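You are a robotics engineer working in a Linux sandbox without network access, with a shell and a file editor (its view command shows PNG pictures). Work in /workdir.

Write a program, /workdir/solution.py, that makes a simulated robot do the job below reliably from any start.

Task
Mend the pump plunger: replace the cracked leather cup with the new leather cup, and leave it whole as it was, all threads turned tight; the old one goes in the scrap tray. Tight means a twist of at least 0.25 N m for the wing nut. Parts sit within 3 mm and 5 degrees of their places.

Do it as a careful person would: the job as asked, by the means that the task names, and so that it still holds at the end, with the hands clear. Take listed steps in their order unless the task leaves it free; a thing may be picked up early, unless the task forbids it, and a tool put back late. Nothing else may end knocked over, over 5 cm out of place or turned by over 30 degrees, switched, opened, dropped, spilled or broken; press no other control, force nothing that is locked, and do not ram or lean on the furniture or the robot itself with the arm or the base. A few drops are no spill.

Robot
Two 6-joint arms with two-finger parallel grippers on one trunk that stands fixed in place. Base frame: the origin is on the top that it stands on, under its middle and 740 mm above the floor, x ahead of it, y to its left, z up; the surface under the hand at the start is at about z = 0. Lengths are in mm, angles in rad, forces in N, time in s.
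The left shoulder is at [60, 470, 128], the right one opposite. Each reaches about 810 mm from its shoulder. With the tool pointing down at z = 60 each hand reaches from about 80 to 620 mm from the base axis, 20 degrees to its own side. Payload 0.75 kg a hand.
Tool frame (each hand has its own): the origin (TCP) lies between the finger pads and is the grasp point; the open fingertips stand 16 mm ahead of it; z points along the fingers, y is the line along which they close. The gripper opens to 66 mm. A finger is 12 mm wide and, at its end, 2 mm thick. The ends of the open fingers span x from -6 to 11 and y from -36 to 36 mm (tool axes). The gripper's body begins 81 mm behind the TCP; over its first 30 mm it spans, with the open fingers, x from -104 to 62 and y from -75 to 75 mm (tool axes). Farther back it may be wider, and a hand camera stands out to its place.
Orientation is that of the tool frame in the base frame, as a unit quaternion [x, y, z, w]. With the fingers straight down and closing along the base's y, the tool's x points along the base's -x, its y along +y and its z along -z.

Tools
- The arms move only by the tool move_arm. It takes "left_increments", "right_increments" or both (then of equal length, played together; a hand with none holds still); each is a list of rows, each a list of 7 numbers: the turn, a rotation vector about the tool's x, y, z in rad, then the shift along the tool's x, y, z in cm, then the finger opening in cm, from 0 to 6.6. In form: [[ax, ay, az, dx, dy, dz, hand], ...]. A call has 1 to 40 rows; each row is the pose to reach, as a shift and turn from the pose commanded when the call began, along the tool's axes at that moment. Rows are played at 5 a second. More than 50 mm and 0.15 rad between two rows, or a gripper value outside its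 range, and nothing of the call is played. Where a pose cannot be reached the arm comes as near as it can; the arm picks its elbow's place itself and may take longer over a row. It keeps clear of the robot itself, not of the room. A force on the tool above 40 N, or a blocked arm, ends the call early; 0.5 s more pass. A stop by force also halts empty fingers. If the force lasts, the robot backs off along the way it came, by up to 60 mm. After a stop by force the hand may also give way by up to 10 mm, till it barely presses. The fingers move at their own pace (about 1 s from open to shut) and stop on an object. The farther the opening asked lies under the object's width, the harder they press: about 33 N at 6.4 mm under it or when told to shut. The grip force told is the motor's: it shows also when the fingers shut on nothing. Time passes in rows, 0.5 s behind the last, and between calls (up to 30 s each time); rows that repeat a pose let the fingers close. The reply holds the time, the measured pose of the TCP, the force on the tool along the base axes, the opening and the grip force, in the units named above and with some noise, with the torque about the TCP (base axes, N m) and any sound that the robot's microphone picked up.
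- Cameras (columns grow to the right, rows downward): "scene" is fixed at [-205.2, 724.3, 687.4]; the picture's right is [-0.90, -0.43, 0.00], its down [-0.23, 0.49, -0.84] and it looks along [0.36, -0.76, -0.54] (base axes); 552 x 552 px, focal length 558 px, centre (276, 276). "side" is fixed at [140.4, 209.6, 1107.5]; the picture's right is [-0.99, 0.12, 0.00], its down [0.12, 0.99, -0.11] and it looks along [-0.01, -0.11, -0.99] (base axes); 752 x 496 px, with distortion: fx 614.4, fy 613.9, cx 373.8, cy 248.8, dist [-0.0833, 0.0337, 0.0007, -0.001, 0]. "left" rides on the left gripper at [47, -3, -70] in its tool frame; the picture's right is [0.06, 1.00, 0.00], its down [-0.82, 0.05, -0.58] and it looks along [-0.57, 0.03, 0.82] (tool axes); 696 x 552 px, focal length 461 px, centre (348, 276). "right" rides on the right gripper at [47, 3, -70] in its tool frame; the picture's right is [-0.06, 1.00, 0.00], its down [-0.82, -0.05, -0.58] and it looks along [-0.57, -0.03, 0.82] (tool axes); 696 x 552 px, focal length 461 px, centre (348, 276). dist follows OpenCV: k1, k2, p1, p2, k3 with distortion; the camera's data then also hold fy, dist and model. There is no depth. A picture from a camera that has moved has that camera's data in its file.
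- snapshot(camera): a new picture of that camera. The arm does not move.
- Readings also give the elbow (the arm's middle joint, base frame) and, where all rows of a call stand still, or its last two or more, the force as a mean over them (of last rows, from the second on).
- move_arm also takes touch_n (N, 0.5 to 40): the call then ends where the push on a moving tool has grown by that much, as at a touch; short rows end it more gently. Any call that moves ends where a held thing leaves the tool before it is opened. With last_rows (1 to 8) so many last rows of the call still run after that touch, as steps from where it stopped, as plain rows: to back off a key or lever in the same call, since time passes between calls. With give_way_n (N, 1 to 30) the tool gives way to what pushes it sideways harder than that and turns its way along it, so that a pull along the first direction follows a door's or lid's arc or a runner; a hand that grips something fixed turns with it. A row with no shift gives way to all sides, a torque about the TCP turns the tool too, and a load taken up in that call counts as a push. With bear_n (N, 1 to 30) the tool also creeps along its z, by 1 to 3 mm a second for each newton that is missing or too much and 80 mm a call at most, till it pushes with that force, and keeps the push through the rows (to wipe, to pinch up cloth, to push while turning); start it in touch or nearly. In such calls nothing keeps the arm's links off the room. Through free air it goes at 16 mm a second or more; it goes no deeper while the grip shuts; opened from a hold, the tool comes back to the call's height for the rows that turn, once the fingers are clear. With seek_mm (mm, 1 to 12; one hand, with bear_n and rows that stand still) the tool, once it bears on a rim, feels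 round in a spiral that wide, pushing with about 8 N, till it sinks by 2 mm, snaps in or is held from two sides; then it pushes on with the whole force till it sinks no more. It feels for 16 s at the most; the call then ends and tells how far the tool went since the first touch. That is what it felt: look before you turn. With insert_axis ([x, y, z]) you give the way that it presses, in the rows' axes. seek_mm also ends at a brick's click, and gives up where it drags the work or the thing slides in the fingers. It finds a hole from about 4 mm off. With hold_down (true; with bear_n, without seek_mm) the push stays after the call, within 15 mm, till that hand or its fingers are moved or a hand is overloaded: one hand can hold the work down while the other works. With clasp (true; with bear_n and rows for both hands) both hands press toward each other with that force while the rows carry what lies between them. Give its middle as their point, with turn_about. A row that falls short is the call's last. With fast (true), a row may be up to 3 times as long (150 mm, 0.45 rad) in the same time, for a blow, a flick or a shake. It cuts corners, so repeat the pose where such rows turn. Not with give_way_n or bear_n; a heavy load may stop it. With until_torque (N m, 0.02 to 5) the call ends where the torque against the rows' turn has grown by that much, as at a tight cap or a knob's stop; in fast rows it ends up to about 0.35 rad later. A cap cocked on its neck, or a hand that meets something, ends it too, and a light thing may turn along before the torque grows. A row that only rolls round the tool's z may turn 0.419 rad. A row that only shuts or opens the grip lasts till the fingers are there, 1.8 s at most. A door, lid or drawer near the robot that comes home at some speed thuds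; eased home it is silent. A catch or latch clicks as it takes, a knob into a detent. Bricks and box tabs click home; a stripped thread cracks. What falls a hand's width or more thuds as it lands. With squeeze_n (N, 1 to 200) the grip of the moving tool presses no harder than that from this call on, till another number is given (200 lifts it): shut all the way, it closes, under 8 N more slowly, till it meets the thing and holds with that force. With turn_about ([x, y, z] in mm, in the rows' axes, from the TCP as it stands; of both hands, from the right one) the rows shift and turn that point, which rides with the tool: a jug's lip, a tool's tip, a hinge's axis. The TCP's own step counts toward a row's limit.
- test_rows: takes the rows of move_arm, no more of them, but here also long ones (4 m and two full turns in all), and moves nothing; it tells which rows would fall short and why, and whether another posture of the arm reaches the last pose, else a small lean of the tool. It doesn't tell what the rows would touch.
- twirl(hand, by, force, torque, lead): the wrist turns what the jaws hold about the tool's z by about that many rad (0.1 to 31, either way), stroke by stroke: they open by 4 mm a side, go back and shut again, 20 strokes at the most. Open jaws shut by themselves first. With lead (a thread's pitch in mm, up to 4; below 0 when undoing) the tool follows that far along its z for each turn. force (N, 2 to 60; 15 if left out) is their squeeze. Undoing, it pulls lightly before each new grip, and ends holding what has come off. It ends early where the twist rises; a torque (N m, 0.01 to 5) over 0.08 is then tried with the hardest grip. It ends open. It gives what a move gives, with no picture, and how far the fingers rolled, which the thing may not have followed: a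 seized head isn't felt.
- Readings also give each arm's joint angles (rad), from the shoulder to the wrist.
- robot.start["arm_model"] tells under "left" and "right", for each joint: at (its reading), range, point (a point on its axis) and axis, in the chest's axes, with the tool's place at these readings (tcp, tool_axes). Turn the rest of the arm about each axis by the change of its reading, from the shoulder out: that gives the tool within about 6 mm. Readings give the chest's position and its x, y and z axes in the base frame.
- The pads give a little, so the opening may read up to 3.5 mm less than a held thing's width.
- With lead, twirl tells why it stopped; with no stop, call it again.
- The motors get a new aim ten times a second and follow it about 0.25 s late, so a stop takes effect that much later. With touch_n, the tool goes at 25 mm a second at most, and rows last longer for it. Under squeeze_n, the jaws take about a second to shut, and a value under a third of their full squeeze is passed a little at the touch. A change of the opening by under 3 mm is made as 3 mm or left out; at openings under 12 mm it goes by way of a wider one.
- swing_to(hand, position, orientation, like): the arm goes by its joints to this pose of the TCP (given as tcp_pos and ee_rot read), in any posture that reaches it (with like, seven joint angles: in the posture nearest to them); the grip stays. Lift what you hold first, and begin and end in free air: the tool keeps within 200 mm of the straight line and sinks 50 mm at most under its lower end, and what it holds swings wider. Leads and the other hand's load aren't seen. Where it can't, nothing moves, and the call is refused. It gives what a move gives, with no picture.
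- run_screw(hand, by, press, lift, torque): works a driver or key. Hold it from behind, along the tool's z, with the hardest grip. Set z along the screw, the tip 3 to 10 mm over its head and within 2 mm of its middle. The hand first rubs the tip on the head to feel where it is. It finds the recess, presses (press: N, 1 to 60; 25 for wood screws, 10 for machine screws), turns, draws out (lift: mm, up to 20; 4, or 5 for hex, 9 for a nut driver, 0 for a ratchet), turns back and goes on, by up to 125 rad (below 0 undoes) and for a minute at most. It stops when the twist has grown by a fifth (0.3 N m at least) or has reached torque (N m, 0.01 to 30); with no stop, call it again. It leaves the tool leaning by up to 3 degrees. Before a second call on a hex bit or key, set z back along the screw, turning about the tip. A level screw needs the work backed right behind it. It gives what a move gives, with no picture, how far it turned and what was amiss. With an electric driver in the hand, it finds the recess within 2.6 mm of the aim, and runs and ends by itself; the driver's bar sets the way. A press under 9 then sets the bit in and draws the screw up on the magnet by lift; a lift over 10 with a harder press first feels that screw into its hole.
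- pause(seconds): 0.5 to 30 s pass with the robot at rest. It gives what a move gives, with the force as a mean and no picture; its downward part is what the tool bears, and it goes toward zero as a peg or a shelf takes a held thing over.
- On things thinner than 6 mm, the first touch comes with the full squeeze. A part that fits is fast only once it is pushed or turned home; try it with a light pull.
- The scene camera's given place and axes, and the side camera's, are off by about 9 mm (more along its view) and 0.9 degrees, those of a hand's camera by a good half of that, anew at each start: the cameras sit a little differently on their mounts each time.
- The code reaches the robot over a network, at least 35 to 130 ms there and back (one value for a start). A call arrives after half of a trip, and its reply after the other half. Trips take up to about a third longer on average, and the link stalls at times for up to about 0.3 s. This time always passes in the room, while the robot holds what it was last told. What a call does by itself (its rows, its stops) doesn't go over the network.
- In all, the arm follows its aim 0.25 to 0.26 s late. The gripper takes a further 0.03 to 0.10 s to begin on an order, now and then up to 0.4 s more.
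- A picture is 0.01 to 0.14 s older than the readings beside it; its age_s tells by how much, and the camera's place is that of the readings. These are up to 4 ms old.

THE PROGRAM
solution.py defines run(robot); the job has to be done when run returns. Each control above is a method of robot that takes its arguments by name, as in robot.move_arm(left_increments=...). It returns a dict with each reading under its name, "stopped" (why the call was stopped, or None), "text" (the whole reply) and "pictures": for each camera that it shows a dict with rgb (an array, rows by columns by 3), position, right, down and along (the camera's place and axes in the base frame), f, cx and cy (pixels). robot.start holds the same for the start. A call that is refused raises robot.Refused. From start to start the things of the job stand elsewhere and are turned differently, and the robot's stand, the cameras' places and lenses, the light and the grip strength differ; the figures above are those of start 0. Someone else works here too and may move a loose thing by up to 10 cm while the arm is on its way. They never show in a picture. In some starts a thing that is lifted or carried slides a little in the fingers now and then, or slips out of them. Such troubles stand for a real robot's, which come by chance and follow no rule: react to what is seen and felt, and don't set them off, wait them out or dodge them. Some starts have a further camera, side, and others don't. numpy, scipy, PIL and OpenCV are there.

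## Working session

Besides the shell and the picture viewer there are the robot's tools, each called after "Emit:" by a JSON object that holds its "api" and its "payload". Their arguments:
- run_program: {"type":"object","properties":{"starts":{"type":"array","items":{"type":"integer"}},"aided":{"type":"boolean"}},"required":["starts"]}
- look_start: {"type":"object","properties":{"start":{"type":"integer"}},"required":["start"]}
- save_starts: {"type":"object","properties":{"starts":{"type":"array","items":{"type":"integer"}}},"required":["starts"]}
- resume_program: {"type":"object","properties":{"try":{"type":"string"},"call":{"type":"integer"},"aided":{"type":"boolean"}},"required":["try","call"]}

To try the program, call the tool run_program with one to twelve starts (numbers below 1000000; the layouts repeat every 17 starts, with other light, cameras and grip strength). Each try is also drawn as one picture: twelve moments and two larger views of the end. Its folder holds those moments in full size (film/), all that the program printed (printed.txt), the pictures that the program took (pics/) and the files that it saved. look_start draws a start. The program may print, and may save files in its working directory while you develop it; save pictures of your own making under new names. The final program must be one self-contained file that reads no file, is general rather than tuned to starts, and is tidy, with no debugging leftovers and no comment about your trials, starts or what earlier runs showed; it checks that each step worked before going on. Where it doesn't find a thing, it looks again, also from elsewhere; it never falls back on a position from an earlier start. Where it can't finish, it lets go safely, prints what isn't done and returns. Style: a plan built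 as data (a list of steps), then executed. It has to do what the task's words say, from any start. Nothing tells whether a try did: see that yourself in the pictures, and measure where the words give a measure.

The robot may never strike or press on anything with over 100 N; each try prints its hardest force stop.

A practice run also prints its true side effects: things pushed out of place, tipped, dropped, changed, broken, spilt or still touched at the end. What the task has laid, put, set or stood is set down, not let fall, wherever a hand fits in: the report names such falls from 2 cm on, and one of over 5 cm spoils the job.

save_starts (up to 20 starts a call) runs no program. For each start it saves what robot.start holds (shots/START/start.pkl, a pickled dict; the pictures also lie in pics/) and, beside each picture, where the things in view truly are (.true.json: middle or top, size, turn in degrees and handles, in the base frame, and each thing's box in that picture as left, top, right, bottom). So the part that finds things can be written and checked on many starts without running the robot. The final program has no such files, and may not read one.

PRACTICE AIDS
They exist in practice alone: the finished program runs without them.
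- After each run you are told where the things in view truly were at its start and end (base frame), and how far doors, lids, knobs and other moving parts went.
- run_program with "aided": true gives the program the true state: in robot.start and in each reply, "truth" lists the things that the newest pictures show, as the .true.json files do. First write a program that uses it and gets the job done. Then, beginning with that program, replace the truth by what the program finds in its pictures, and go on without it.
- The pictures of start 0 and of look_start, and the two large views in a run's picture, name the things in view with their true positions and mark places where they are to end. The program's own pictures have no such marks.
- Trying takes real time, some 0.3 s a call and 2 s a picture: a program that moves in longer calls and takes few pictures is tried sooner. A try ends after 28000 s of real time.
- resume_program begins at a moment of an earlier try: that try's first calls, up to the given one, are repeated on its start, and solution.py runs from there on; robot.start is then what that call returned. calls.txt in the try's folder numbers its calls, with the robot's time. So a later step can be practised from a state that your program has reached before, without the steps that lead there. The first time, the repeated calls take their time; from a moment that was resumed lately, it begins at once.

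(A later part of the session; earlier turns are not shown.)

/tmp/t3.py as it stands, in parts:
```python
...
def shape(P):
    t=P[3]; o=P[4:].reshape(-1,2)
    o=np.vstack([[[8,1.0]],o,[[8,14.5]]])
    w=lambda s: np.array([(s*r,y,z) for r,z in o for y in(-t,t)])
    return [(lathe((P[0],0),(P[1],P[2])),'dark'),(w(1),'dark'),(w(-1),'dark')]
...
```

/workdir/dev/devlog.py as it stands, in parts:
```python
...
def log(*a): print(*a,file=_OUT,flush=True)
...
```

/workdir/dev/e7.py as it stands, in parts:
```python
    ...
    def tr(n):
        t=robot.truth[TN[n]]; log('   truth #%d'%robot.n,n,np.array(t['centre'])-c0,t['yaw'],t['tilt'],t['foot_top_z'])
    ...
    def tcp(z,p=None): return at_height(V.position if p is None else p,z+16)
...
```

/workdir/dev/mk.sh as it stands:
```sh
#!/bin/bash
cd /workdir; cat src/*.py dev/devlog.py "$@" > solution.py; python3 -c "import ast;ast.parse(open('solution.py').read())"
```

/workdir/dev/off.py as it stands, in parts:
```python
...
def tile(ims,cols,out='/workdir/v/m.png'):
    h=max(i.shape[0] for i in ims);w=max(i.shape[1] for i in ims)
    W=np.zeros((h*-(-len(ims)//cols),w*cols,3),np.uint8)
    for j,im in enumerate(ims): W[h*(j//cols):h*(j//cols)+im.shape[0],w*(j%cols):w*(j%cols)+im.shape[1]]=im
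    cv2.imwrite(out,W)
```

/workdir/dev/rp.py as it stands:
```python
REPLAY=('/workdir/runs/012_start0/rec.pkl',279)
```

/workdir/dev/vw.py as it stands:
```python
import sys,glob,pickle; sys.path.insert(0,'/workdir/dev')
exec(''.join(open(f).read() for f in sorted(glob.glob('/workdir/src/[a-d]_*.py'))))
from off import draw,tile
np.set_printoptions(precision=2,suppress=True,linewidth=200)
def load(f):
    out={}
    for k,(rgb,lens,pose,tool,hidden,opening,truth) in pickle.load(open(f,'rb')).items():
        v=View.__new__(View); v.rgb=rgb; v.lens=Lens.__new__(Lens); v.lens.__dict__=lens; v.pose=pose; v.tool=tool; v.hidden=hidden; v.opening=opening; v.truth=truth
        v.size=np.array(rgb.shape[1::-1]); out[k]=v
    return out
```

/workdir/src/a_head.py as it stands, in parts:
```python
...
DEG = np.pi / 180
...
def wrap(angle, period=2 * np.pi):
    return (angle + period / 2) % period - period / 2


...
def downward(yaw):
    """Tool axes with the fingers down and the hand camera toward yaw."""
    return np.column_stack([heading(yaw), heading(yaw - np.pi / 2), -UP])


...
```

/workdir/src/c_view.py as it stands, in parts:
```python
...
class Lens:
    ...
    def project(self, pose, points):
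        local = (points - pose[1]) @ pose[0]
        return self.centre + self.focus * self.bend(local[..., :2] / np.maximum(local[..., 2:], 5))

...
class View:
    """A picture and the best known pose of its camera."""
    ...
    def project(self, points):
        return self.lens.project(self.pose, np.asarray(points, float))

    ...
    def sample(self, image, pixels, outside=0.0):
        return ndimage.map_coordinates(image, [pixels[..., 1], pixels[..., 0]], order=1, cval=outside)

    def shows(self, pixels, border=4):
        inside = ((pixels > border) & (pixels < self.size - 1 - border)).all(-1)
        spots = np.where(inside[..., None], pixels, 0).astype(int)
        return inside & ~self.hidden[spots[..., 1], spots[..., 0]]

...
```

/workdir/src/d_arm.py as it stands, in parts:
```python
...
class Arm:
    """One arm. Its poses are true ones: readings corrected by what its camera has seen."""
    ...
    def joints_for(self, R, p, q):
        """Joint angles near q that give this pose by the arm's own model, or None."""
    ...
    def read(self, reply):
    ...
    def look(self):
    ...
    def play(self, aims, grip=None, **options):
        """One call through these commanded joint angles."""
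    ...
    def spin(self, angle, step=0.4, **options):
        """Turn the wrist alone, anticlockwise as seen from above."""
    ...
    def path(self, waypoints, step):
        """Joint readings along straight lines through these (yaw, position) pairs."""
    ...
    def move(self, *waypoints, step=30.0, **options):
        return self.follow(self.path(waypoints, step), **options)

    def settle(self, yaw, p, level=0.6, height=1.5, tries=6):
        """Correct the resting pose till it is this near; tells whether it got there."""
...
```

```bash
cd /workdir; sed -n '/truth #277/,$p' runs/013_start0/out.txt | cut -c1-230; cat runs/013_start0/printed.txt | tail -5
```

```text
   truth #277 collar [  0.   0. 144.] 129.0 0 [138.0, 150.0]
align nut [ 0.12 -2.68  0.  ] [-0.   -0.   -0.18] 0.8817204301075269
at nut #289 p [ 15.73 157.73  18.01] tilt [-0.02  0.07] yaw 106.1 q6 -0.14 F [ 0.3 -1.8 -3.3] M [-0.13 -0.03  0.  ] open 65.6 0.0
shut #291 p [ 15.56 157.56  18.29] tilt [0.01 0.  ] yaw 105.9 q6 -0.15 F [ 1.3 -2.8  0.5] M [-0.11 -0.03  0.  ] open 21.4 32.9
off [-0.28  0.   18.04] [-0.13  0.4  18.26]
   truth #294 nut [ 13. 158. 211.] -97.0 0 [198.0, 224.0]
in hand [-0.36 -0.12 18.14] [-0.6   0.2   0.55] 0.7549019607843137
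hover #302 p [ -0.33   0.05 186.52] tilt [-0.15  0.07] yaw -163.9 q6 1.61 F [ 0.4  0.9 -1.6] M [-0.15 -0.11  0.  ] open 21.4 32.6
   aim [ -0.38   0.02 187.04]
   truth #303 nut [  0.   0. 182.] -7.0 1 [168.0, 195.0]
entered? #304 p [  0.16   0.7  178.13] tilt [0.01 0.07] yaw -164.0 q6 1.61 F [-0.7  0.8 13.3] M [ 0.31  0.15 -0.02] open 21.4 33.2
   gap [0.54 0.68 6.09]
   truth #305 nut [  0.   0. 173.] -7.0 0 [160.0, 186.0]
NUT ON STUD 305
screwed #306 p [ -0.08  -0.15 177.67] tilt [ 0.16 -0.06] yaw 106.8 q6 0.05 F [-0.9  0.8 11.1] M [ 0.28 -0.01  0.06] open 21.4 32.5
screwed #307 p [ -0.77   0.2  177.14] tilt [0.14 0.1 ] yaw 16.7 q6 -1.52 F [-1.1  2.2 10. ] M [-0.04 -0.07  0.02] open 21.4 33.1
   truth #308 nut [  0.   0. 172.] 174.0 0 [160.0, 185.0]
pulled #309 p [ -0.9    0.24 177.34] tilt [-0.08  0.57] yaw 16.5 q6 -1.52 F [ -1.4   2.4 -21.5] M [-0.29 -0.14  0.03] open 21.4 33.3
screwed #316 p [  0.19   0.87 178.16] tilt [-0.16 -0.06] yaw 17.1 q6 -1.52 F [ 0.6 -0.2 -3.6] M [0.16 0.05 0.04] open 21.4 32.5
   truth #317 nut [  0.   0. 172.] -5.0 0 [159.0, 185.0]
screwed #323 p [ -1.     0.25 172.39] tilt [-0.2   0.66] yaw 16.7 q6 -1.52 F [0.1 0.1 2.7] M [-0.14 -0.06  0.02] open 21.4 32.9
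   truth #324 nut [  0.   0. 171.] 175.0 0 [158.0, 184.0]
screwed #330 p [ -1.93   0.12 175.96] tilt [-0.01  0.22] yaw 16.7 q6 -1.51 F [-2.4  4.8  0.2] M [-0.2   0.11  0.02] open 21.4 33.4
screwed #336 p [ -1.21   0.18 173.32] tilt [0.01 0.09] yaw 16.9 q6 -1.51 F [0.  1.  0.8] M [-0.31 -0.13  0.03] open 21.4 32.7
screwed #342 p [ -0.48   0.53 172.73] tilt [0.09 0.14] yaw 16.7 q6 -1.52 F [-1.3  1.   2. ] M [ 0.01 -0.02  0.04] open 21.4 33.3
screwed #348 p [ -0.13   0.76 173.65] tilt [-0.07  0.2 ] yaw 17.0 q6 -1.51 F [-0.6  3.1 -1. ] M [ 0.06 -0.07  0.02] open 21.4 33.2
screwed #354 p [ -2.28  -0.13 169.64] tilt [0.04 0.09] yaw 16.7 q6 -1.51 F [-0.6 -2.1  4.8] M [-0.21  0.02  0.04] open 21.4 32.6
screwed #359 p [ -1.06   0.25 170.83] tilt [-0.11  0.19] yaw 17.1 q6 -1.51 F [-1.1  2.5 -0.2] M [-0.15 -0.12  0.05] open 21.4 33.4
screwed #363 p [ -0.23   0.54 170.6 ] tilt [-0.2   0.28] yaw 17.3 q6 -1.51 F [-1.1  2.5 -0.1] M [0.34 0.08 0.05] open 21.4 33.2
screwed #368 p [ -0.95   0.41 166.14] tilt [-0.03  0.11] yaw 16.7 q6 -1.52 F [-0.1 -2.1 -2.8] M [-0.23 -0.11  0.05] open 21.4 33.0
#372 move_arm t=456.8 stopped in row 8 (left hand): the torque grew by the amount asked; the commanded pose is now the measured one
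screwed #372 p [ -0.63   0.63 167.02] tilt [0.03 0.03] yaw 18.7 q6 -1.48 F [-0.2  1.4 -0.6] M [-0.1   0.05  0.03] open 21.4 33.3
   truth #373 nut [  0.   0. 163.] -1.0 0 [150.0, 176.0]
tight #374 p [ -0.66   0.62 167.02] tilt [0.05 0.03] yaw 18.8 q6 -1.48 F [0.5 1.4 0.4] M [-0.12  0.07  0.26] open 21.4 32.9
tight #375 p [ -0.64   0.61 167.03] tilt [0.04 0.02] yaw 17.7 q6 -1.50 F [ 0.4 -1.   1.3] M [0.01 0.05 0.46] open 21.4 33.2
tight #376 p [ -0.54   0.72 167.  ] tilt [0.1  0.06] yaw 15.2 q6 -1.54 F [-0.5 -1.5  1.4] M [0.04 0.07 0.44] open 21.5 33.0
tight #377 p [ -0.57   0.76 166.97] tilt [0.11 0.09] yaw 13.1 q6 -1.58 F [ 0.4 -1.5  1.5] M [0.06 0.08 0.46] open 21.5 33.1
tight #378 p [ -0.33   0.75 166.99] tilt [0.1  0.07] yaw 11.0 q6 -1.62 F [ 0.  -2.4  0.9] M [0.13 0.05 0.49] open 21.6 33.2
tight #379 p [ -0.04   0.81 166.92] tilt [0.17 0.08] yaw 8.4 q6 -1.66 F [-0.4 -2.5  2. ] M [0.11 0.13 0.46] open 21.8 32.8
tight #380 p [  0.51   0.89 166.95] tilt [0.1  0.03] yaw 5.9 q6 -1.71 F [ 0.6 -2.4  0.2] M [0.15 0.08 0.46] open 22.0 32.8
tight #381 p [  0.99   0.85 166.92] tilt [ 0.18 -0.01] yaw 3.5 q6 -1.75 F [ 0.4 -2.3  0.2] M [0.13 0.14 0.39] open 22.2 33.2
   truth #382 nut [  0.   0. 163.] -7.0 0 [150.0, 176.0]
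   truth #385 nut [  0.   0. 163.] -7.0 0 [150.0, 176.0]
```

```bash
cd /workdir && cat > /tmp/t4.py <<'EOF'
import json,glob,pickle,numpy as np,cv2
ims=[]
for s in range(17):
    T={}
    for f in glob.glob(f'shots/{s}/**/*.true.json',recursive=True):
        d=json.load(open(f)); 
        for t in (d if isinstance(d,list) else d.get('things',d.get('truth'))): T[t['name']]=t
    st=pickle.load(open(f'shots/{s}/start.pkl','rb'))
    sh={k:(np.array(st['arm_model'][k]['point'][1])+st['chest position'])[:2] for k in('left','right')}
    def d(n): 
        c=np.array(T[n]['centre'][:2]); return '%4d,%4d L%3d R%3d'%(*c,np.linalg.norm(c-sh['left']),np.linalg.norm(c-sh['right']))
    print('%2d'%s,'vise',d('wing nut'),'| cup',d('new leather cup') if 'new leather cup' in T else '-','| tray',d('scrap tray') if 'scrap tray' in T else '-','|',list(st['pictures']),sh['left'].round())
    im=np.full((330,330,3),255,np.uint8); P=lambda p:(int(165-p[1]*.25),int(200-p[0]*.25))
    for n,t in T.items():
        if n in('scrap','spacer collar','follower plate','wing nut'): continue
        c=np.array(t['centre'][:2]); a=np.radians(t['yaw']); sx,sy=t['size'][:2]
        u=np.array([np.cos(a),np.sin(a)]); v=np.array([-u[1],u[0]])
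        col={'new leather cup':(0,140,255),'scrap tray':(0,0,220),'cracked leather cup':(0,0,0)}.get(n,(120,120,120))
        cv2.polylines(im,[np.array([P(c+i*u*sx/2+j*v*sy/2) for i,j in((1,1),(1,-1),(-1,-1),(-1,1))])],True,col,1)
        if n=='cracked leather cup': cv2.polylines(im,[np.array([P(c+i*v+j*u) for i,j in((108,51),(108,-51),(-76,-51),(-76,51))])],True,(255,0,0),1)
    cv2.circle(im,P((0,0)),12,(0,0,0),1)
    for k in sh: cv2.circle(im,P(sh[k]),18,(0,0,0),1); cv2.circle(im,P(sh[k]),135,(0,200,0),1); cv2.circle(im,P(sh[k]),150,(200,255,200),1)
    cv2.putText(im,str(s),(5,15),0,.5,(0,0,0)); cv2.rectangle(im,(0,0),(329,329),(0,0,0)); ims.append(im)
import sys; sys.path.insert(0,'dev'); from off import tile; tile(ims,6)
EOF
python3 /tmp/t4.py
```

```text
 0 vise  184,  42 L445 R526 | cup   84, 110 L360 R580 | tray  294,-137 L650 R407 | ['scene', 'right', 'left', 'side'] [ 60. 470.]
 1 vise  184, -28 L513 R458 | cup  100, 168 L304 R639 | tray  365, -41 L595 R526 | ['scene', 'right', 'left', 'side'] [ 60. 470.]
 2 vise  160, 100 L383 R578 | cup  105, 339 L138 R810 | tray - | ['scene', 'right', 'left', 'side'] [ 60. 470.]
 3 vise  170, 184 L306 R663 | cup  144,  72 L406 R548 | tray  268, 295 L271 R792 | ['scene', 'right', 'left', 'side'] [ 60. 470.]
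 4 vise  184, -28 L513 R459 | cup   95,  64 L407 R535 | tray  343, -11 L557 R539 | ['scene', 'right', 'left', 'side'] [ 60. 470.]
 5 vise  219, -64 L557 R436 | cup  253,-188 L685 R341 | tray  387, -88 L646 R502 | ['scene', 'right', 'left', 'side'] [ 60. 470.]
 6 vise  160, 100 L383 R578 | cup  134, 239 L242 R712 | tray - | ['scene', 'right', 'left', 'side'] [ 60. 470.]
 7 vise  184, -28 L513 R459 | cup  101, 184 L288 R655 | tray  345,-232 L757 R371 | ['scene', 'right', 'left', 'side'] [ 60. 470.]
 8 vise  255, -99 L601 R419 | cup  341,  15 L534 R560 | tray  440,-185 L757 R475 | ['scene', 'right', 'left', 'side'] [ 60. 470.]
 9 vise  184, -42 L526 R445 | cup  458, -53 L657 R576 | tray   66,-196 L665 R274 | ['scene', 'right', 'left', 'side'] [ 60. 470.]
10 vise  184, -42 L526 R445 | cup  309,  31 L504 R559 | tray   90,-226 L696 R245 | ['scene', 'right', 'left', 'side'] [ 60. 470.]
11 vise  255, -28 L534 R483 | cup  113,  76 L397 R548 | tray  357,-174 L709 R419 | ['scene', 'right', 'left', 'side'] [ 60. 470.]
12 vise  184, -28 L513 R458 | cup  259, 164 L365 R664 | tray  417, -66 L644 R539 | ['scene', 'right', 'left', 'side'] [ 60. 470.]
13 vise  240,-255 L747 R280 | cup  384,-306 L840 R363 | tray  104,-140 L611 R332 | ['scene', 'right', 'left', 'side'] [ 60. 470.]
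14 vise  184, -42 L526 R445 | cup  337,  23 L525 R565 | tray  106,-244 L715 R230 | ['scene', 'right', 'left', 'side'] [ 60. 470.]
15 vise  184, -28 L513 R459 | cup  202,  96 L400 R583 | tray  359, -87 L632 R485 | ['scene', 'right', 'left', 'side'] [ 60. 470.]
16 vise  184, -42 L526 R445 | cup  294,-166 L677 R383 | tray  133,-263 L736 R219 | ['scene', 'right', 'left', 'side'] [ 60. 470.]
```

View /workdir/v/m.png

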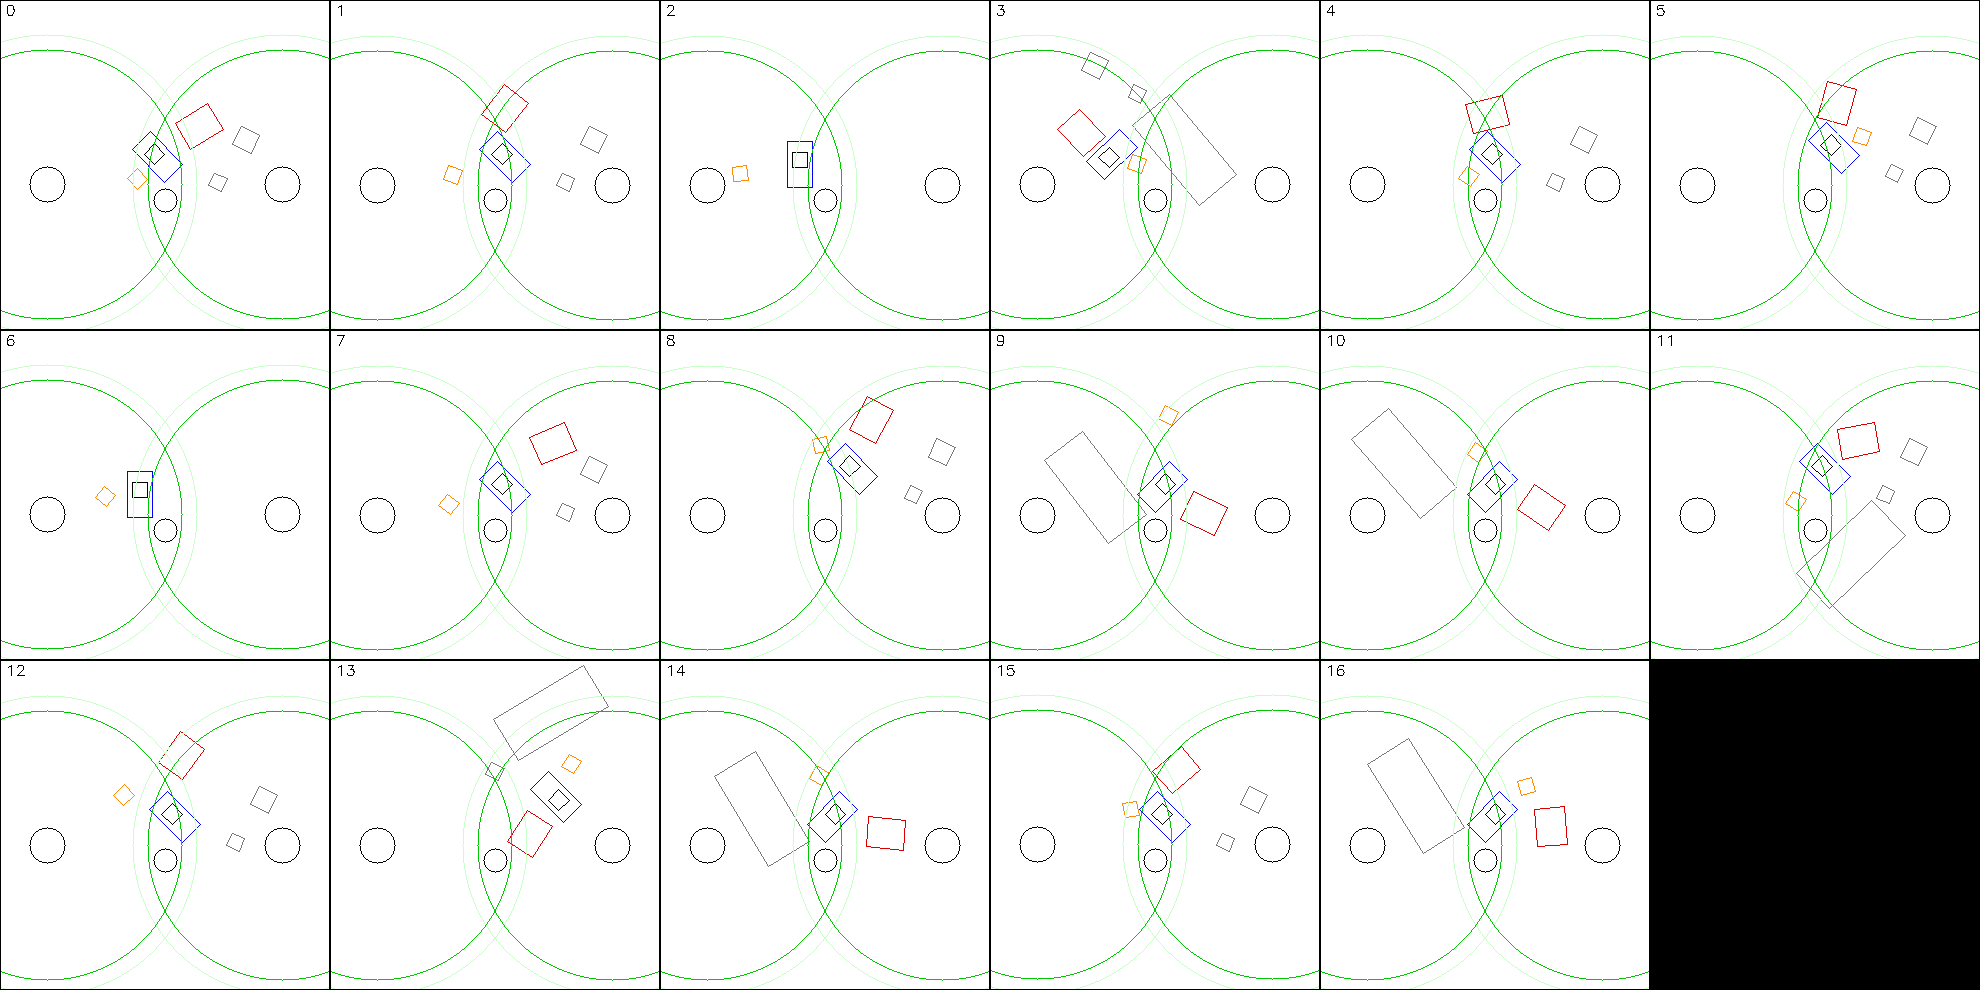

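```bash
cd /workdir && ls shots/3 shots/3/pics; python3 - <<'EOF'
import sys,pickle,cv2,numpy as np
sys.path.insert(0,'dev'); from off import tile
ims=[]
for s in (3,9,14,13,2,6):
    st=pickle.load(open(f'shots/{s}/start.pkl','rb'))
    for k in('scene','side'):
        im=np.ascontiguousarray(st['pictures'][k]['rgb'][...,::-1]); f=440/im.shape[0]; im=cv2.resize(im,None,fx=f,fy=f,interpolation=cv2.INTER_AREA)[:, :]
        if im.shape[1]>500: x=(im.shape[1]-500)//2; im=np.ascontiguousarray(im[:,x:x+500])
        cv2.putText(im,f'{s} {k}',(3,14),0,.5,(0,255,255)); ims.append(im)
tile(ims,4)
EOF
```

```text
shots/3:
pics
start.pkl

shots/3/pics:
000_left.json
000_left.png
000_left.true.json
000_right.json
000_right.png
000_right.true.json
000_scene.json
000_scene.png
000_scene.true.json
000_side.json
000_side.png
000_side.true.json
```

View /workdir/v/m.png

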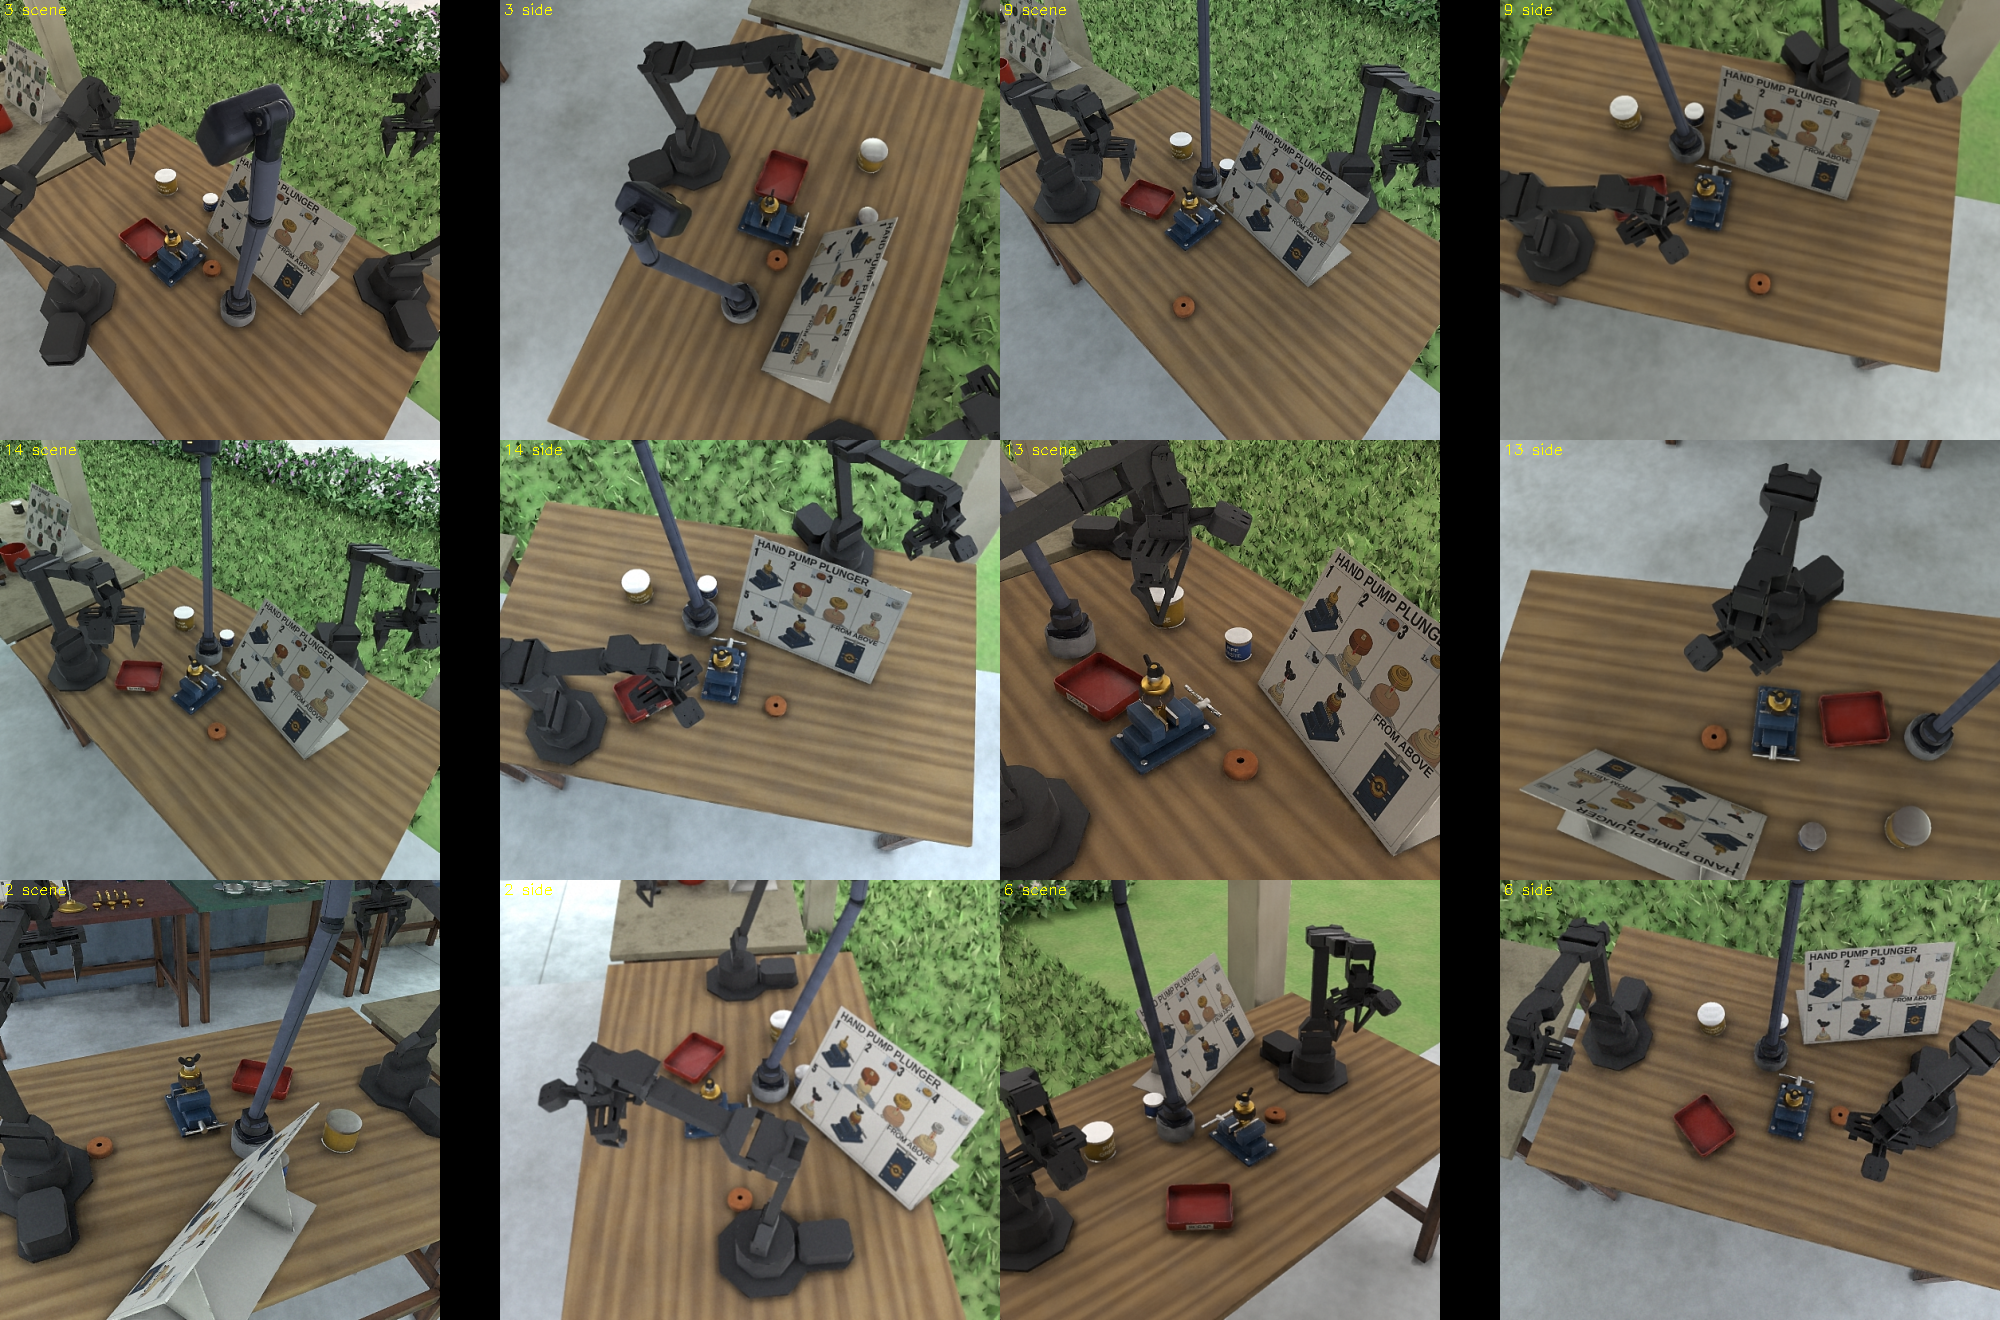

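```bash
cd /workdir && cat > /tmp/t5.py <<'EOF'
import json,glob,pickle,numpy as np,cv2
for s in range(17):
    T={}
    for f in glob.glob(f'shots/{s}/**/*.true.json',recursive=True):
        d=json.load(open(f)); 
        for t in (d if isinstance(d,list) else d.get('things',d.get('truth'))): T[t['name']]=t
    c=np.array(T['wing nut']['centre'][:2]); a=np.radians(T['cracked leather cup']['yaw']+90); R=np.array([[np.cos(a),np.sin(a)],[-np.sin(a),np.cos(a)]])
    st=pickle.load(open(f'shots/{s}/start.pkl','rb'))
    f=lambda n: '%5d,%5d %4d'%(*(R@(np.array(T[n]['centre'][:2])-c)),(T[n]['yaw']-np.degrees(a)+180)%360-180) if n in T else ' '*16
    print('%2d'%s,'leaf',f('leaflet'),'| cup',f('new leather cup'),'| tray',f('scrap tray'),'| grease',f('pump grease tin'),'| paste',f('pipe paste tin'),'| mast %5d,%5d'%tuple(R@-c),np.round(st['left_tcp_pos']),np.round(st['right_tcp_pos']))
print(T['leaflet']); print(st['arm_model']['left']['range'])
EOF
python3 /tmp/t5.py
cat > /tmp/t6.py <<'EOF'
exec(open('/workdir/dev/vw.py').read())
class R: start=pickle.load(open('/workdir/shots/0/start.pkl','rb'))
A=Arm(R,'left'); print(A.points,A.limits)
for z in (18,60,120,170,190,205,230,260,300,340):
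    ok=[]
    for way in (1,-1):
        q=A.joints_for(downward(np.pi),np.array([400,470,z]),A.q); r=340
        while q is not None: last=r,q; r+=way*5; q=A.joints_for(downward(np.pi),np.array([60+r,470,z]),q)
        ok.append(last)
    print(z,[(r,q.round(2)) for r,q in ok])
EOF
python3 /tmp/t6.py
```

```text
 0 leaf                  | cup    22, -118  -92 | tray    48,  204 -104 | grease   219,  299  -70 | paste   259,   99  -70 | mast   159, -100 [267. 109. 325.] [ 266. -111.  326.]
 1 leaf                  | cup   -79, -197  115 | tray  -118,  137  -83 | grease   220,  299  -70 | paste   260,  100  -70 | mast   110, -149 [272.  98. 325.] [ 268. -107.  325.]
 2 leaf                  | cup    55, -239    7 | tray                  | grease                  | paste                  | mast   160,  100 [330. 343. 326.] [ 301. -470.  325.]
 3 leaf   235, -191  -95 | cup    60,  -97  115 | tray    -9,  147  -91 | grease   219,  299  -70 | paste   259,   99  -70 | mast     9, -250 [273. 318. 350.] [ 301. -470.  325.]
 4 leaf                  | cup    -2, -127   10 | tray  -124,  100 -121 | grease   220,  299  -70 | paste   260,  100  -70 | mast   110, -149 [266. 113. 325.] [ 266. -111.  326.]
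 5 leaf                  | cup    63,  111 -153 | tray  -101,  135  -60 | grease   219,  299  -70 | paste   259,   99  -70 | mast   109, -200 [301. 470. 325.] [ 275. -222.  326.]
 6 leaf                  | cup    26, -139   50 | tray                  | grease                  | paste                  | mast   160,  100 [295. 296. 327.] [ 301. -470.  325.]
 7 leaf                  | cup   -91, -208   96 | tray    30,  258 -112 | grease   220,  299  -70 | paste   260,  100  -70 | mast   110, -149 [274.  92. 325.] [ 259. -128.  325.]
 8 leaf                  | cup  -141,  -19 -123 | tray   -70,  191  -74 | grease   220,  299  -70 | paste   260,   99  -70 | mast   110, -250 [301. 471. 325.] [ 301. -471.  325.]
 9 leaf   207, -188  -97 | cup  -201, -185  -72 | tray   -25,  192  -70 | grease                  | paste                  | mast   159,  100 [301. 470. 325.] [ 283. -212.  326.]
10 leaf   200, -316  -94 | cup   -36, -140   98 | tray   -63,  196  -80 | grease                  | paste                  | mast   159,  100 [300. 471. 325.] [ 294. -298.  326.]
11 leaf   330, -168  -91 | cup    26, -173   12 | tray    31,  175 -124 | grease   220,  299  -70 | paste   260,   99  -70 | mast   160, -200 [276.  85. 325.] [ 256. -134.  325.]
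12 leaf                  | cup  -188,  -82   89 | tray  -137,  191  -81 | grease   220,  299  -70 | paste   260,  100  -70 | mast   110, -149 [263. 121. 325.] [ 258. -130.  325.]
13 leaf   268, -224 -104 | cup    65, -137 -166 | tray   -14,  177  -78 | grease                  | paste   260,   99  -70 | mast    10,  350 [301. 470. 325.] [ 280. -310.  327.]
14 leaf   192, -222 -104 | cup   -62, -154   14 | tray   -87,  197  -50 | grease                  | paste                  | mast   159,  100 [301. 470. 325.] [ 274. -223.  326.]
15 leaf                  | cup  -100,  -74  145 | tray   -82,  165  -94 | grease   220,  299  -70 | paste   260,  100  -70 | mast   110, -149 [277.  81. 325.] [ 266. -113.  325.]
16 leaf   175, -275 -103 | cup  -165,    9  -29 | tray  -120,  192 -130 | grease                  | paste                  | mast   159,  100 [300. 470. 325.] [ 325. -438.  327.]
{'name': 'leaflet', 'centre': [255.0, 277.0, 133.0], 'size': [420.0, 193.0, 265.0], 'yaw': 32.0, 'tilt': 0, 'foot_top_z': [0.0, 265.0], 'box': [0, 0, 303, 426]}
[[-3.05433, 3.05433], [-1.81514, 1.22173], [0.0, 0.0], [0.03491, 3.10669], [-3.05433, 3.05433], [-1.8326, 2.19911], [-3.05433, 3.05433]]
[[ 60.1 469.9  79.9]
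 [ 60.1 469.9 127.9]
 [133.8 341.4 395.5]
 [223.6 184.8 481.7]
 [268.4 106.5 524.8]
 [267.9 107.9 420.1]] [[-3.05  3.05]
 [-1.82  1.22]
 [ 0.03  3.11]
 [-3.05  3.05]
 [-1.83  2.2 ]
 [-3.05  3.05]]
18 [(595, array([-0.  ,  1.11,  0.43,  0.  ,  1.6 , -0.  ])), (-20, array([ 0.01, -1.77,  3.03,  0.  ,  1.88,  0.01]))]
60 [(590, array([-0.  ,  1.09,  0.33,  0.  ,  1.72, -0.  ])), (-40, array([ 0.  , -1.79,  2.88,  0.  ,  2.05,  0.  ]))]
120 [(570, array([-0.  ,  0.93,  0.44,  0.  ,  1.77, -0.  ])), (-60, array([ 0.  , -1.7 ,  2.66,  0.  ,  2.19,  0.  ]))]
170 [(555, array([-0.  ,  0.92,  0.28,  0.  ,  1.94, -0.  ])), (-55, array([ 0.  , -1.55,  2.49,  0.  ,  2.2 ,  0.  ]))]
190 [(545, array([-0.  ,  0.86,  0.33,  0.  ,  1.95, -0.  ])), (-50, array([ 0.  , -1.48,  2.43,  0.  ,  2.2 ,  0.  ]))]
205 [(535, array([-0.  ,  0.79,  0.41,  0.  ,  1.94, -0.  ])), (-45, array([ 0.  , -1.43,  2.38,  0.  ,  2.2 ,  0.  ]))]
230 [(525, array([-0.  ,  0.82,  0.27,  0.  ,  2.06, -0.  ])), (-35, array([ 0.  , -1.34,  2.29,  0.  ,  2.2 ,  0.  ]))]
260 [(505, array([-0.  ,  0.72,  0.35,  0.  ,  2.08, -0.  ])), (-20, array([ 0.01, -1.23,  2.18,  0.  ,  2.2 ,  0.01]))]
300 [(475, array([-0.  ,  0.62,  0.39,  0.  ,  2.14, -0.  ])), (10, array([-0.01, -1.07,  2.02,  0.  ,  2.19, -0.01]))]
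340 [(435, array([-0.  ,  0.47,  0.5 ,  0.  ,  2.18, -0.  ])), (50, array([-0.  , -0.88,  1.83,  0.  ,  2.19, -0.  ]))]
```

```bash
cd /workdir && cat >> dev/e8.py <<'EOF'
    log('UNDO TEST',robot.n)
    yw=-7*DEG+22.5*DEG
    A.move((yw,tcp(180))); A.settle(yw,tcp(180)); A.move((yw,tcp(153.5)),step=8); A.settle(yw,tcp(153.5)); A.play([A.aim],grip=0); st(A,'shut')
    for j in range(12): A.spin(.02); st(A,'undo')
    A.look(); tr('nut')
    for j in range(12): A.spin(-.02); st(A,'redo')
    A.look(); tr('nut')
    A.play([A.aim],grip=66); A.move((A.yaw,tcp(200))); A.look(); tr('nut')
    yw=(robot.truth['wing nut']['yaw']+90)*DEG; yw=y0+wrap(yw-y0,np.pi)
    A.move((yw,tcp(185))); A.settle(yw,tcp(185)); A.move((yw,tcp(160)),step=8); A.settle(yw,tcp(160)); A.play([A.aim],grip=0); st(A,'shut on tips'); A.look()
    for j in range(10):
        A.spin(-.03); st(A,'tips')
        if A.moment[2]>.9: break
    A.look(); tr('nut')
    for j in range(14): A.spin(.03); st(A,'undo')
    A.look(); tr('nut')
EOF
echo "REPLAY=('/workdir/runs/013_start0/rec.pkl',385)" > dev/rp.py && dev/mk.sh dev/rp.py dev/e4.py dev/e7.py dev/e8.py
```

```text
(no output)
```

Emit:
{"api": "resume_program", "payload": {"try": "013_start0", "call": 385, "aided": true}}

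```text
start 0: the program ran to its end; ended at 526 s after 71 calls; force stops 0; side effects: pl nut is still touched; picture: runs/014_start0/film.png
truly, at the start (base frame, mm): new leather cup middle [84.0, 110.0, 9.0], turned 133.0 degrees; follower plate middle [184.0, 42.0, 130.0], turned 135.0 degrees; spacer collar middle [184.0, 42.0, 144.0], turned 135.0 degrees; wing nut middle [184.0, 42.0, 163.0], turned 135.0 degrees; cracked leather cup middle [184.0, 42.0, 113.0], turned 135.0 degrees; scrap top [294.0, -137.0, 4.0], turned 121.0 degrees; scrap tray middle [294.0, -137.0, 14.0], turned 121.0 degrees; pump grease tin middle [240.0, -325.0, 35.0], turned 155.0 degrees; pipe paste tin middle [71.0, -212.0, 25.0], turned 155.0 degrees
truly, at the end (base frame, mm): new leather cup middle [184.0, 43.0, 113.0], turned -87.0 degrees; follower plate middle [184.0, 42.0, 130.0], turned 130.0 degrees; spacer collar middle [184.0, 42.0, 144.0], turned 129.0 degrees; wing nut middle [184.0, 42.0, 163.0], turned 2.0 degrees; cracked leather cup middle [286.0, 219.0, 9.0], turned 135.0 degrees; scrap top [294.0, -137.0, 4.0], turned 121.0 degrees; scrap tray middle [294.0, -137.0, 14.0], turned 121.0 degrees; pump grease tin middle [240.0, -325.0, 35.0], turned 155.0 degrees; pipe paste tin middle [71.0, -212.0, 25.0], turned 155.0 degrees; leaflet middle [-187.0, -62.0, 133.0], turned 138.0 degrees
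```

```bash
cd /workdir; sed -n '/UNDO TEST/,$p' runs/014_start0/out.txt | sed -E 's/ p \[[^]]*\] tilt \[[^]]*\]//; s/ F \[[^]]*\]//; s/q6 [-.0-9]*//' | cut -c1-120
```

```text
UNDO TEST 385
shut #395 yaw 15.8  M [-0.35 -0.01  0.03] open 21.4 33.2
undo #396 yaw 15.7  M [-0.33 -0.03 -0.12] open 21.4 33.3
undo #397 yaw 16.0  M [-0.23  0.   -0.28] open 21.4 33.5
undo #398 yaw 16.8  M [ 0.2  -0.04 -0.34] open 21.4 33.0
undo #399 yaw 19.6  M [ 0.15 -0.02 -0.07] open 21.4 33.2
undo #400 yaw 20.8  M [ 0.21 -0.07 -0.05] open 21.4 32.5
undo #401 yaw 21.8  M [ 0.18  0.09 -0.06] open 21.4 33.2
undo #402 yaw 23.0  M [ 0.25 -0.04 -0.06] open 21.4 32.6
undo #403 yaw 24.2  M [ 0.24 -0.05 -0.05] open 21.4 33.1
undo #404 yaw 25.7  M [0.11 0.2  0.01] open 21.4 32.7
undo #405 yaw 26.3  M [-0.26 -0.24 -0.13] open 21.4 32.7
undo #406 yaw 27.6  M [ 0.2  -0.01 -0.07] open 21.4 32.6
undo #407 yaw 28.5  M [ 0.28 -0.01 -0.05] open 21.4 32.9
   truth #408 nut [  0.   0. 163.] 5.0 0 [150.0, 176.0]
redo #409 yaw 28.6  M [-0.23  0.02  0.02] open 21.4 33.4
redo #410 yaw 28.5  M [-0.23 -0.03  0.17] open 21.4 32.8
redo #411 yaw 27.4  M [-0.17 -0.04  0.22] open 21.4 33.2
redo #412 yaw 26.2  M [-0.18 -0.01  0.24] open 21.4 32.7
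redo #413 yaw 25.2  M [-0.16 -0.02  0.2 ] open 21.4 33.2
redo #414 yaw 24.5  M [-0.2  -0.01  0.26] open 21.4 33.0
redo #415 yaw 23.4  M [-0.19  0.03  0.31] open 21.4 33.3
redo #416 yaw 22.5  M [-0.2   0.    0.35] open 21.4 33.1
redo #417 yaw 21.1  M [-0.13  0.02  0.23] open 21.4 33.5
redo #418 yaw 19.0  M [-0.07  0.06  0.16] open 21.4 33.3
redo #419 yaw 17.7  M [0.18 0.24 0.09] open 21.4 32.6
redo #420 yaw 16.2  M [ 0.28 -0.07  0.04] open 21.4 33.6
   truth #421 nut [  0.   0. 163.] -6.0 0 [150.0, 176.0]
   truth #424 nut [  0.   0. 163.] -6.0 0 [150.0, 176.0]
shut on tips #429 yaw 84.0  M [ 0.21 -0.06  0.04] open 53.6 32.7
tips #431 yaw 84.0  M [0.15 0.2  0.22] open 53.6 32.8
tips #432 yaw 84.0  M [0.15 0.07 0.55] open 53.6 32.7
tips #433 yaw 83.1  M [0.11 0.06 0.65] open 53.6 32.7
tips #434 yaw 81.3  M [0.1  0.04 0.69] open 53.6 32.6
tips #435 yaw 80.1  M [0.06 0.07 0.71] open 53.6 33.2
tips #436 yaw 78.5  M [0.13 0.08 0.78] open 53.6 33.3
tips #437 yaw 76.0  M [-0.1   0.06  0.61] open 53.8 32.7
tips #438 yaw 73.9  M [-0.08  0.06  0.52] open 53.5 32.3
tips #439 yaw 71.5  M [-0.22 -0.1   0.38] open 53.0 31.1
tips #440 yaw 69.5  M [-0.13  0.    0.37] open 52.9 30.5
   truth #441 nut [  0.   0. 163.] -9.0 0 [150.0, 176.0]
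undo #442 yaw 69.3  M [ 0.06 -0.18  0.15] open 52.9 30.6
undo #443 yaw 69.3  M [-0.05 -0.16 -0.14] open 52.9 30.3
undo #444 yaw 69.3  M [-0.2  -0.12 -0.37] open 52.9 30.8
undo #445 yaw 69.5  M [ 0.13  0.13 -0.69] open 52.9 30.4
undo #446 yaw 71.0  M [ 0.13  0.05 -0.63] open 53.0 30.9
undo #447 yaw 73.0  M [-0.18 -0.11 -0.66] open 53.0 31.1
undo #448 yaw 74.3  M [-0.11 -0.03 -0.7 ] open 53.0 31.2
undo #449 yaw 75.8  M [-0.07 -0.23 -0.74] open 53.2 31.5
undo #450 yaw 78.3  M [-0.08 -0.16 -0.61] open 53.2 30.8
undo #451 yaw 81.3  M [ 0.15 -0.14 -0.39] open 53.2 31.1
undo #452 yaw 82.4  M [ 0.17  0.17 -0.53] open 53.0 30.8
undo #453 yaw 85.8  M [ 0.18  0.1  -0.22] open 53.0 31.5
undo #454 yaw 86.9  M [ 0.2   0.21 -0.33] open 53.0 31.0
undo #455 yaw 89.3  M [ 0.13  0.19 -0.25] open 53.0 31.4
   truth #456 nut [  0.   0. 163.] 2.0 0 [150.0, 176.0]
```

```bash
cd /workdir && cat > /tmp/t7.py <<'EOF'
exec(open('/workdir/dev/vw.py').read())
import json
ims=[]; plot=np.zeros((700,900,3),np.uint8)
for s in range(17):
    st=pickle.load(open(f'shots/{s}/start.pkl','rb')); row=[]
    for k,p in st['pictures'].items():
        v=View(p); im=cv2.GaussianBlur(v.rgb.astype(np.float32),(0,0),1.2)+4; lg=np.log(im)
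        u=lg[...,0]-lg[...,1]; w=lg[...,1]-lg[...,2]; L=np.log(im.sum(2))
        g=np.mgrid[0:450:10,-450:450:10].reshape(2,-1).T; px=v.project(np.c_[g,np.zeros(len(g))]); px=px[v.shows(px)]
        U,W,LL=[v.sample(a,px) for a in(u,w,L)]; m=(U>.05)&(U<.5)&(W>.2)&(W<.8)
        ref=np.median(U[m]),np.median(W[m]),np.median(LL[m])
        row.append('%s n%4d %.2f %.2f %.2f sd %.3f %.3f'%(k[:2],m.sum(),*ref,1.48*np.median(abs(U[m]-ref[0])),1.48*np.median(abs(W[m]-ref[1]))))
        X=((u-ref[0])*330+330).astype(int)[::3,::3].ravel(); Y=(350-(w-ref[1])*330).astype(int)[::3,::3].ravel(); ok=(X>=0)&(X<900)&(Y>=0)&(Y<700)
        if k in('left','right'): plot[Y[ok],X[ok]]=v.rgb[::3,::3,::-1].reshape(-1,3)[ok]
    print('%2d'%s,' | '.join(row))
for t in np.arange(-1,1.7,.2): cv2.putText(plot,'%.1f'%t,(int(330+t*330)-10,695),0,.35,(255,255,255)); cv2.line(plot,(int(330+t*330),670),(int(330+t*330),682),(255,255,255))
for t in np.arange(-1,1.1,.2): cv2.putText(plot,'%.1f'%t,(0,int(350-t*330)+4),0,.35,(255,255,255))
cv2.imwrite('v/m.png',plot)
EOF
python3 /tmp/t7.py
```

```text
 0 sc n2341 0.24 0.33 5.82 sd 0.012 0.024 | ri n 828 0.22 0.33 5.71 sd 0.014 0.022 | le n 824 0.23 0.32 5.76 sd 0.012 0.020 | si n2049 0.20 0.28 5.75 sd 0.011 0.022
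 1 sc n2268 0.21 0.31 5.53 sd 0.012 0.022 | ri n 890 0.19 0.29 5.66 sd 0.011 0.022 | le n 724 0.24 0.30 5.49 sd 0.010 0.023 | si n2008 0.19 0.28 5.58 sd 0.012 0.024
 2 sc n2934 0.14 0.27 5.71 sd 0.012 0.020 | ri n 390 0.15 0.26 5.66 sd 0.011 0.024 | le n 486 0.19 0.29 5.83 sd 0.012 0.021 | si n2591 0.18 0.27 5.88 sd 0.012 0.020
 3 sc n1725 0.21 0.32 5.60 sd 0.011 0.021 | ri n 227 0.21 0.30 5.50 sd 0.009 0.019 | le n 566 0.21 0.31 5.74 sd 0.011 0.021 | si n2272 0.18 0.31 5.58 sd 0.011 0.021
 4 sc n2078 0.24 0.33 5.66 sd 0.013 0.025 | ri n 871 0.22 0.33 5.78 sd 0.014 0.025 | le n 624 0.25 0.33 5.64 sd 0.014 0.025 | si n2369 0.26 0.34 5.60 sd 0.015 0.026
 5 sc n2625 0.21 0.29 5.55 sd 0.010 0.020 | ri n 709 0.18 0.28 5.54 sd 0.012 0.022 | le n 113 0.21 0.28 5.56 sd 0.012 0.022 | si n2830 0.19 0.29 5.66 sd 0.010 0.020
 6 sc n3210 0.23 0.32 5.60 sd 0.010 0.021 | ri n 401 0.20 0.40 5.59 sd 0.009 0.021 | le n 696 0.18 0.29 5.66 sd 0.009 0.021 | si n3190 0.19 0.28 5.65 sd 0.011 0.020
 7 sc n2211 0.25 0.37 5.88 sd 0.015 0.024 | ri n 912 0.28 0.39 5.80 sd 0.018 0.023 | le n 790 0.25 0.39 5.84 sd 0.017 0.020 | si n2293 0.22 0.36 5.80 sd 0.015 0.026
 8 sc n2996 0.19 0.36 5.63 sd 0.012 0.021 | ri n 331 0.23 0.38 5.86 sd 0.012 0.023 | le n 178 0.23 0.39 5.73 sd 0.009 0.020 | si n2850 0.24 0.39 5.64 sd 0.011 0.020
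 9 sc n2350 0.16 0.28 5.59 sd 0.010 0.019 | ri n 763 0.17 0.29 5.68 sd 0.008 0.021 | le n 256 0.16 0.30 5.62 sd 0.008 0.019 | si n2060 0.19 0.33 5.53 sd 0.011 0.020
10 sc n2243 0.24 0.34 5.79 sd 0.016 0.020 | ri n 557 0.24 0.35 5.95 sd 0.014 0.022 | le n 191 0.27 0.37 5.83 sd 0.011 0.022 | si n2331 0.22 0.32 5.76 sd 0.014 0.023
11 sc n1953 0.20 0.36 5.61 sd 0.010 0.024 | ri n 774 0.20 0.33 5.64 sd 0.013 0.025 | le n 741 0.26 0.38 5.67 sd 0.011 0.020 | si n2342 0.18 0.33 5.62 sd 0.011 0.021
12 sc n2822 0.17 0.33 5.73 sd 0.011 0.021 | ri n 950 0.19 0.34 5.89 sd 0.012 0.023 | le n 706 0.18 0.34 5.62 sd 0.012 0.023 | si n2221 0.18 0.35 5.72 sd 0.011 0.024
13 sc n2700 0.24 0.34 5.60 sd 0.010 0.021 | ri n 655 0.23 0.34 5.62 sd 0.010 0.021 | le n 212 0.21 0.33 5.81 sd 0.008 0.020 | si n2274 0.18 0.32 5.52 sd 0.010 0.020
14 sc n2110 0.12 0.28 5.62 sd 0.011 0.019 | ri n 648 0.11 0.23 5.74 sd 0.010 0.018 | le n  80 0.11 0.24 5.67 sd 0.010 0.022 | si n1862 0.13 0.25 5.79 sd 0.010 0.020
15 sc n2180 0.18 0.27 5.64 sd 0.009 0.021 | ri n 861 0.20 0.30 5.68 sd 0.012 0.023 | le n 654 0.23 0.31 5.76 sd 0.010 0.022 | si n2767 0.25 0.35 5.26 sd 0.015 0.024
16 sc n1970 0.19 0.30 5.67 sd 0.012 0.023 | ri n 219 0.21 0.33 5.54 sd 0.008 0.021 | le n  72 0.21 0.33 5.64 sd 0.012 0.023 | si n2217 0.23 0.33 5.57 sd 0.013 0.022
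```

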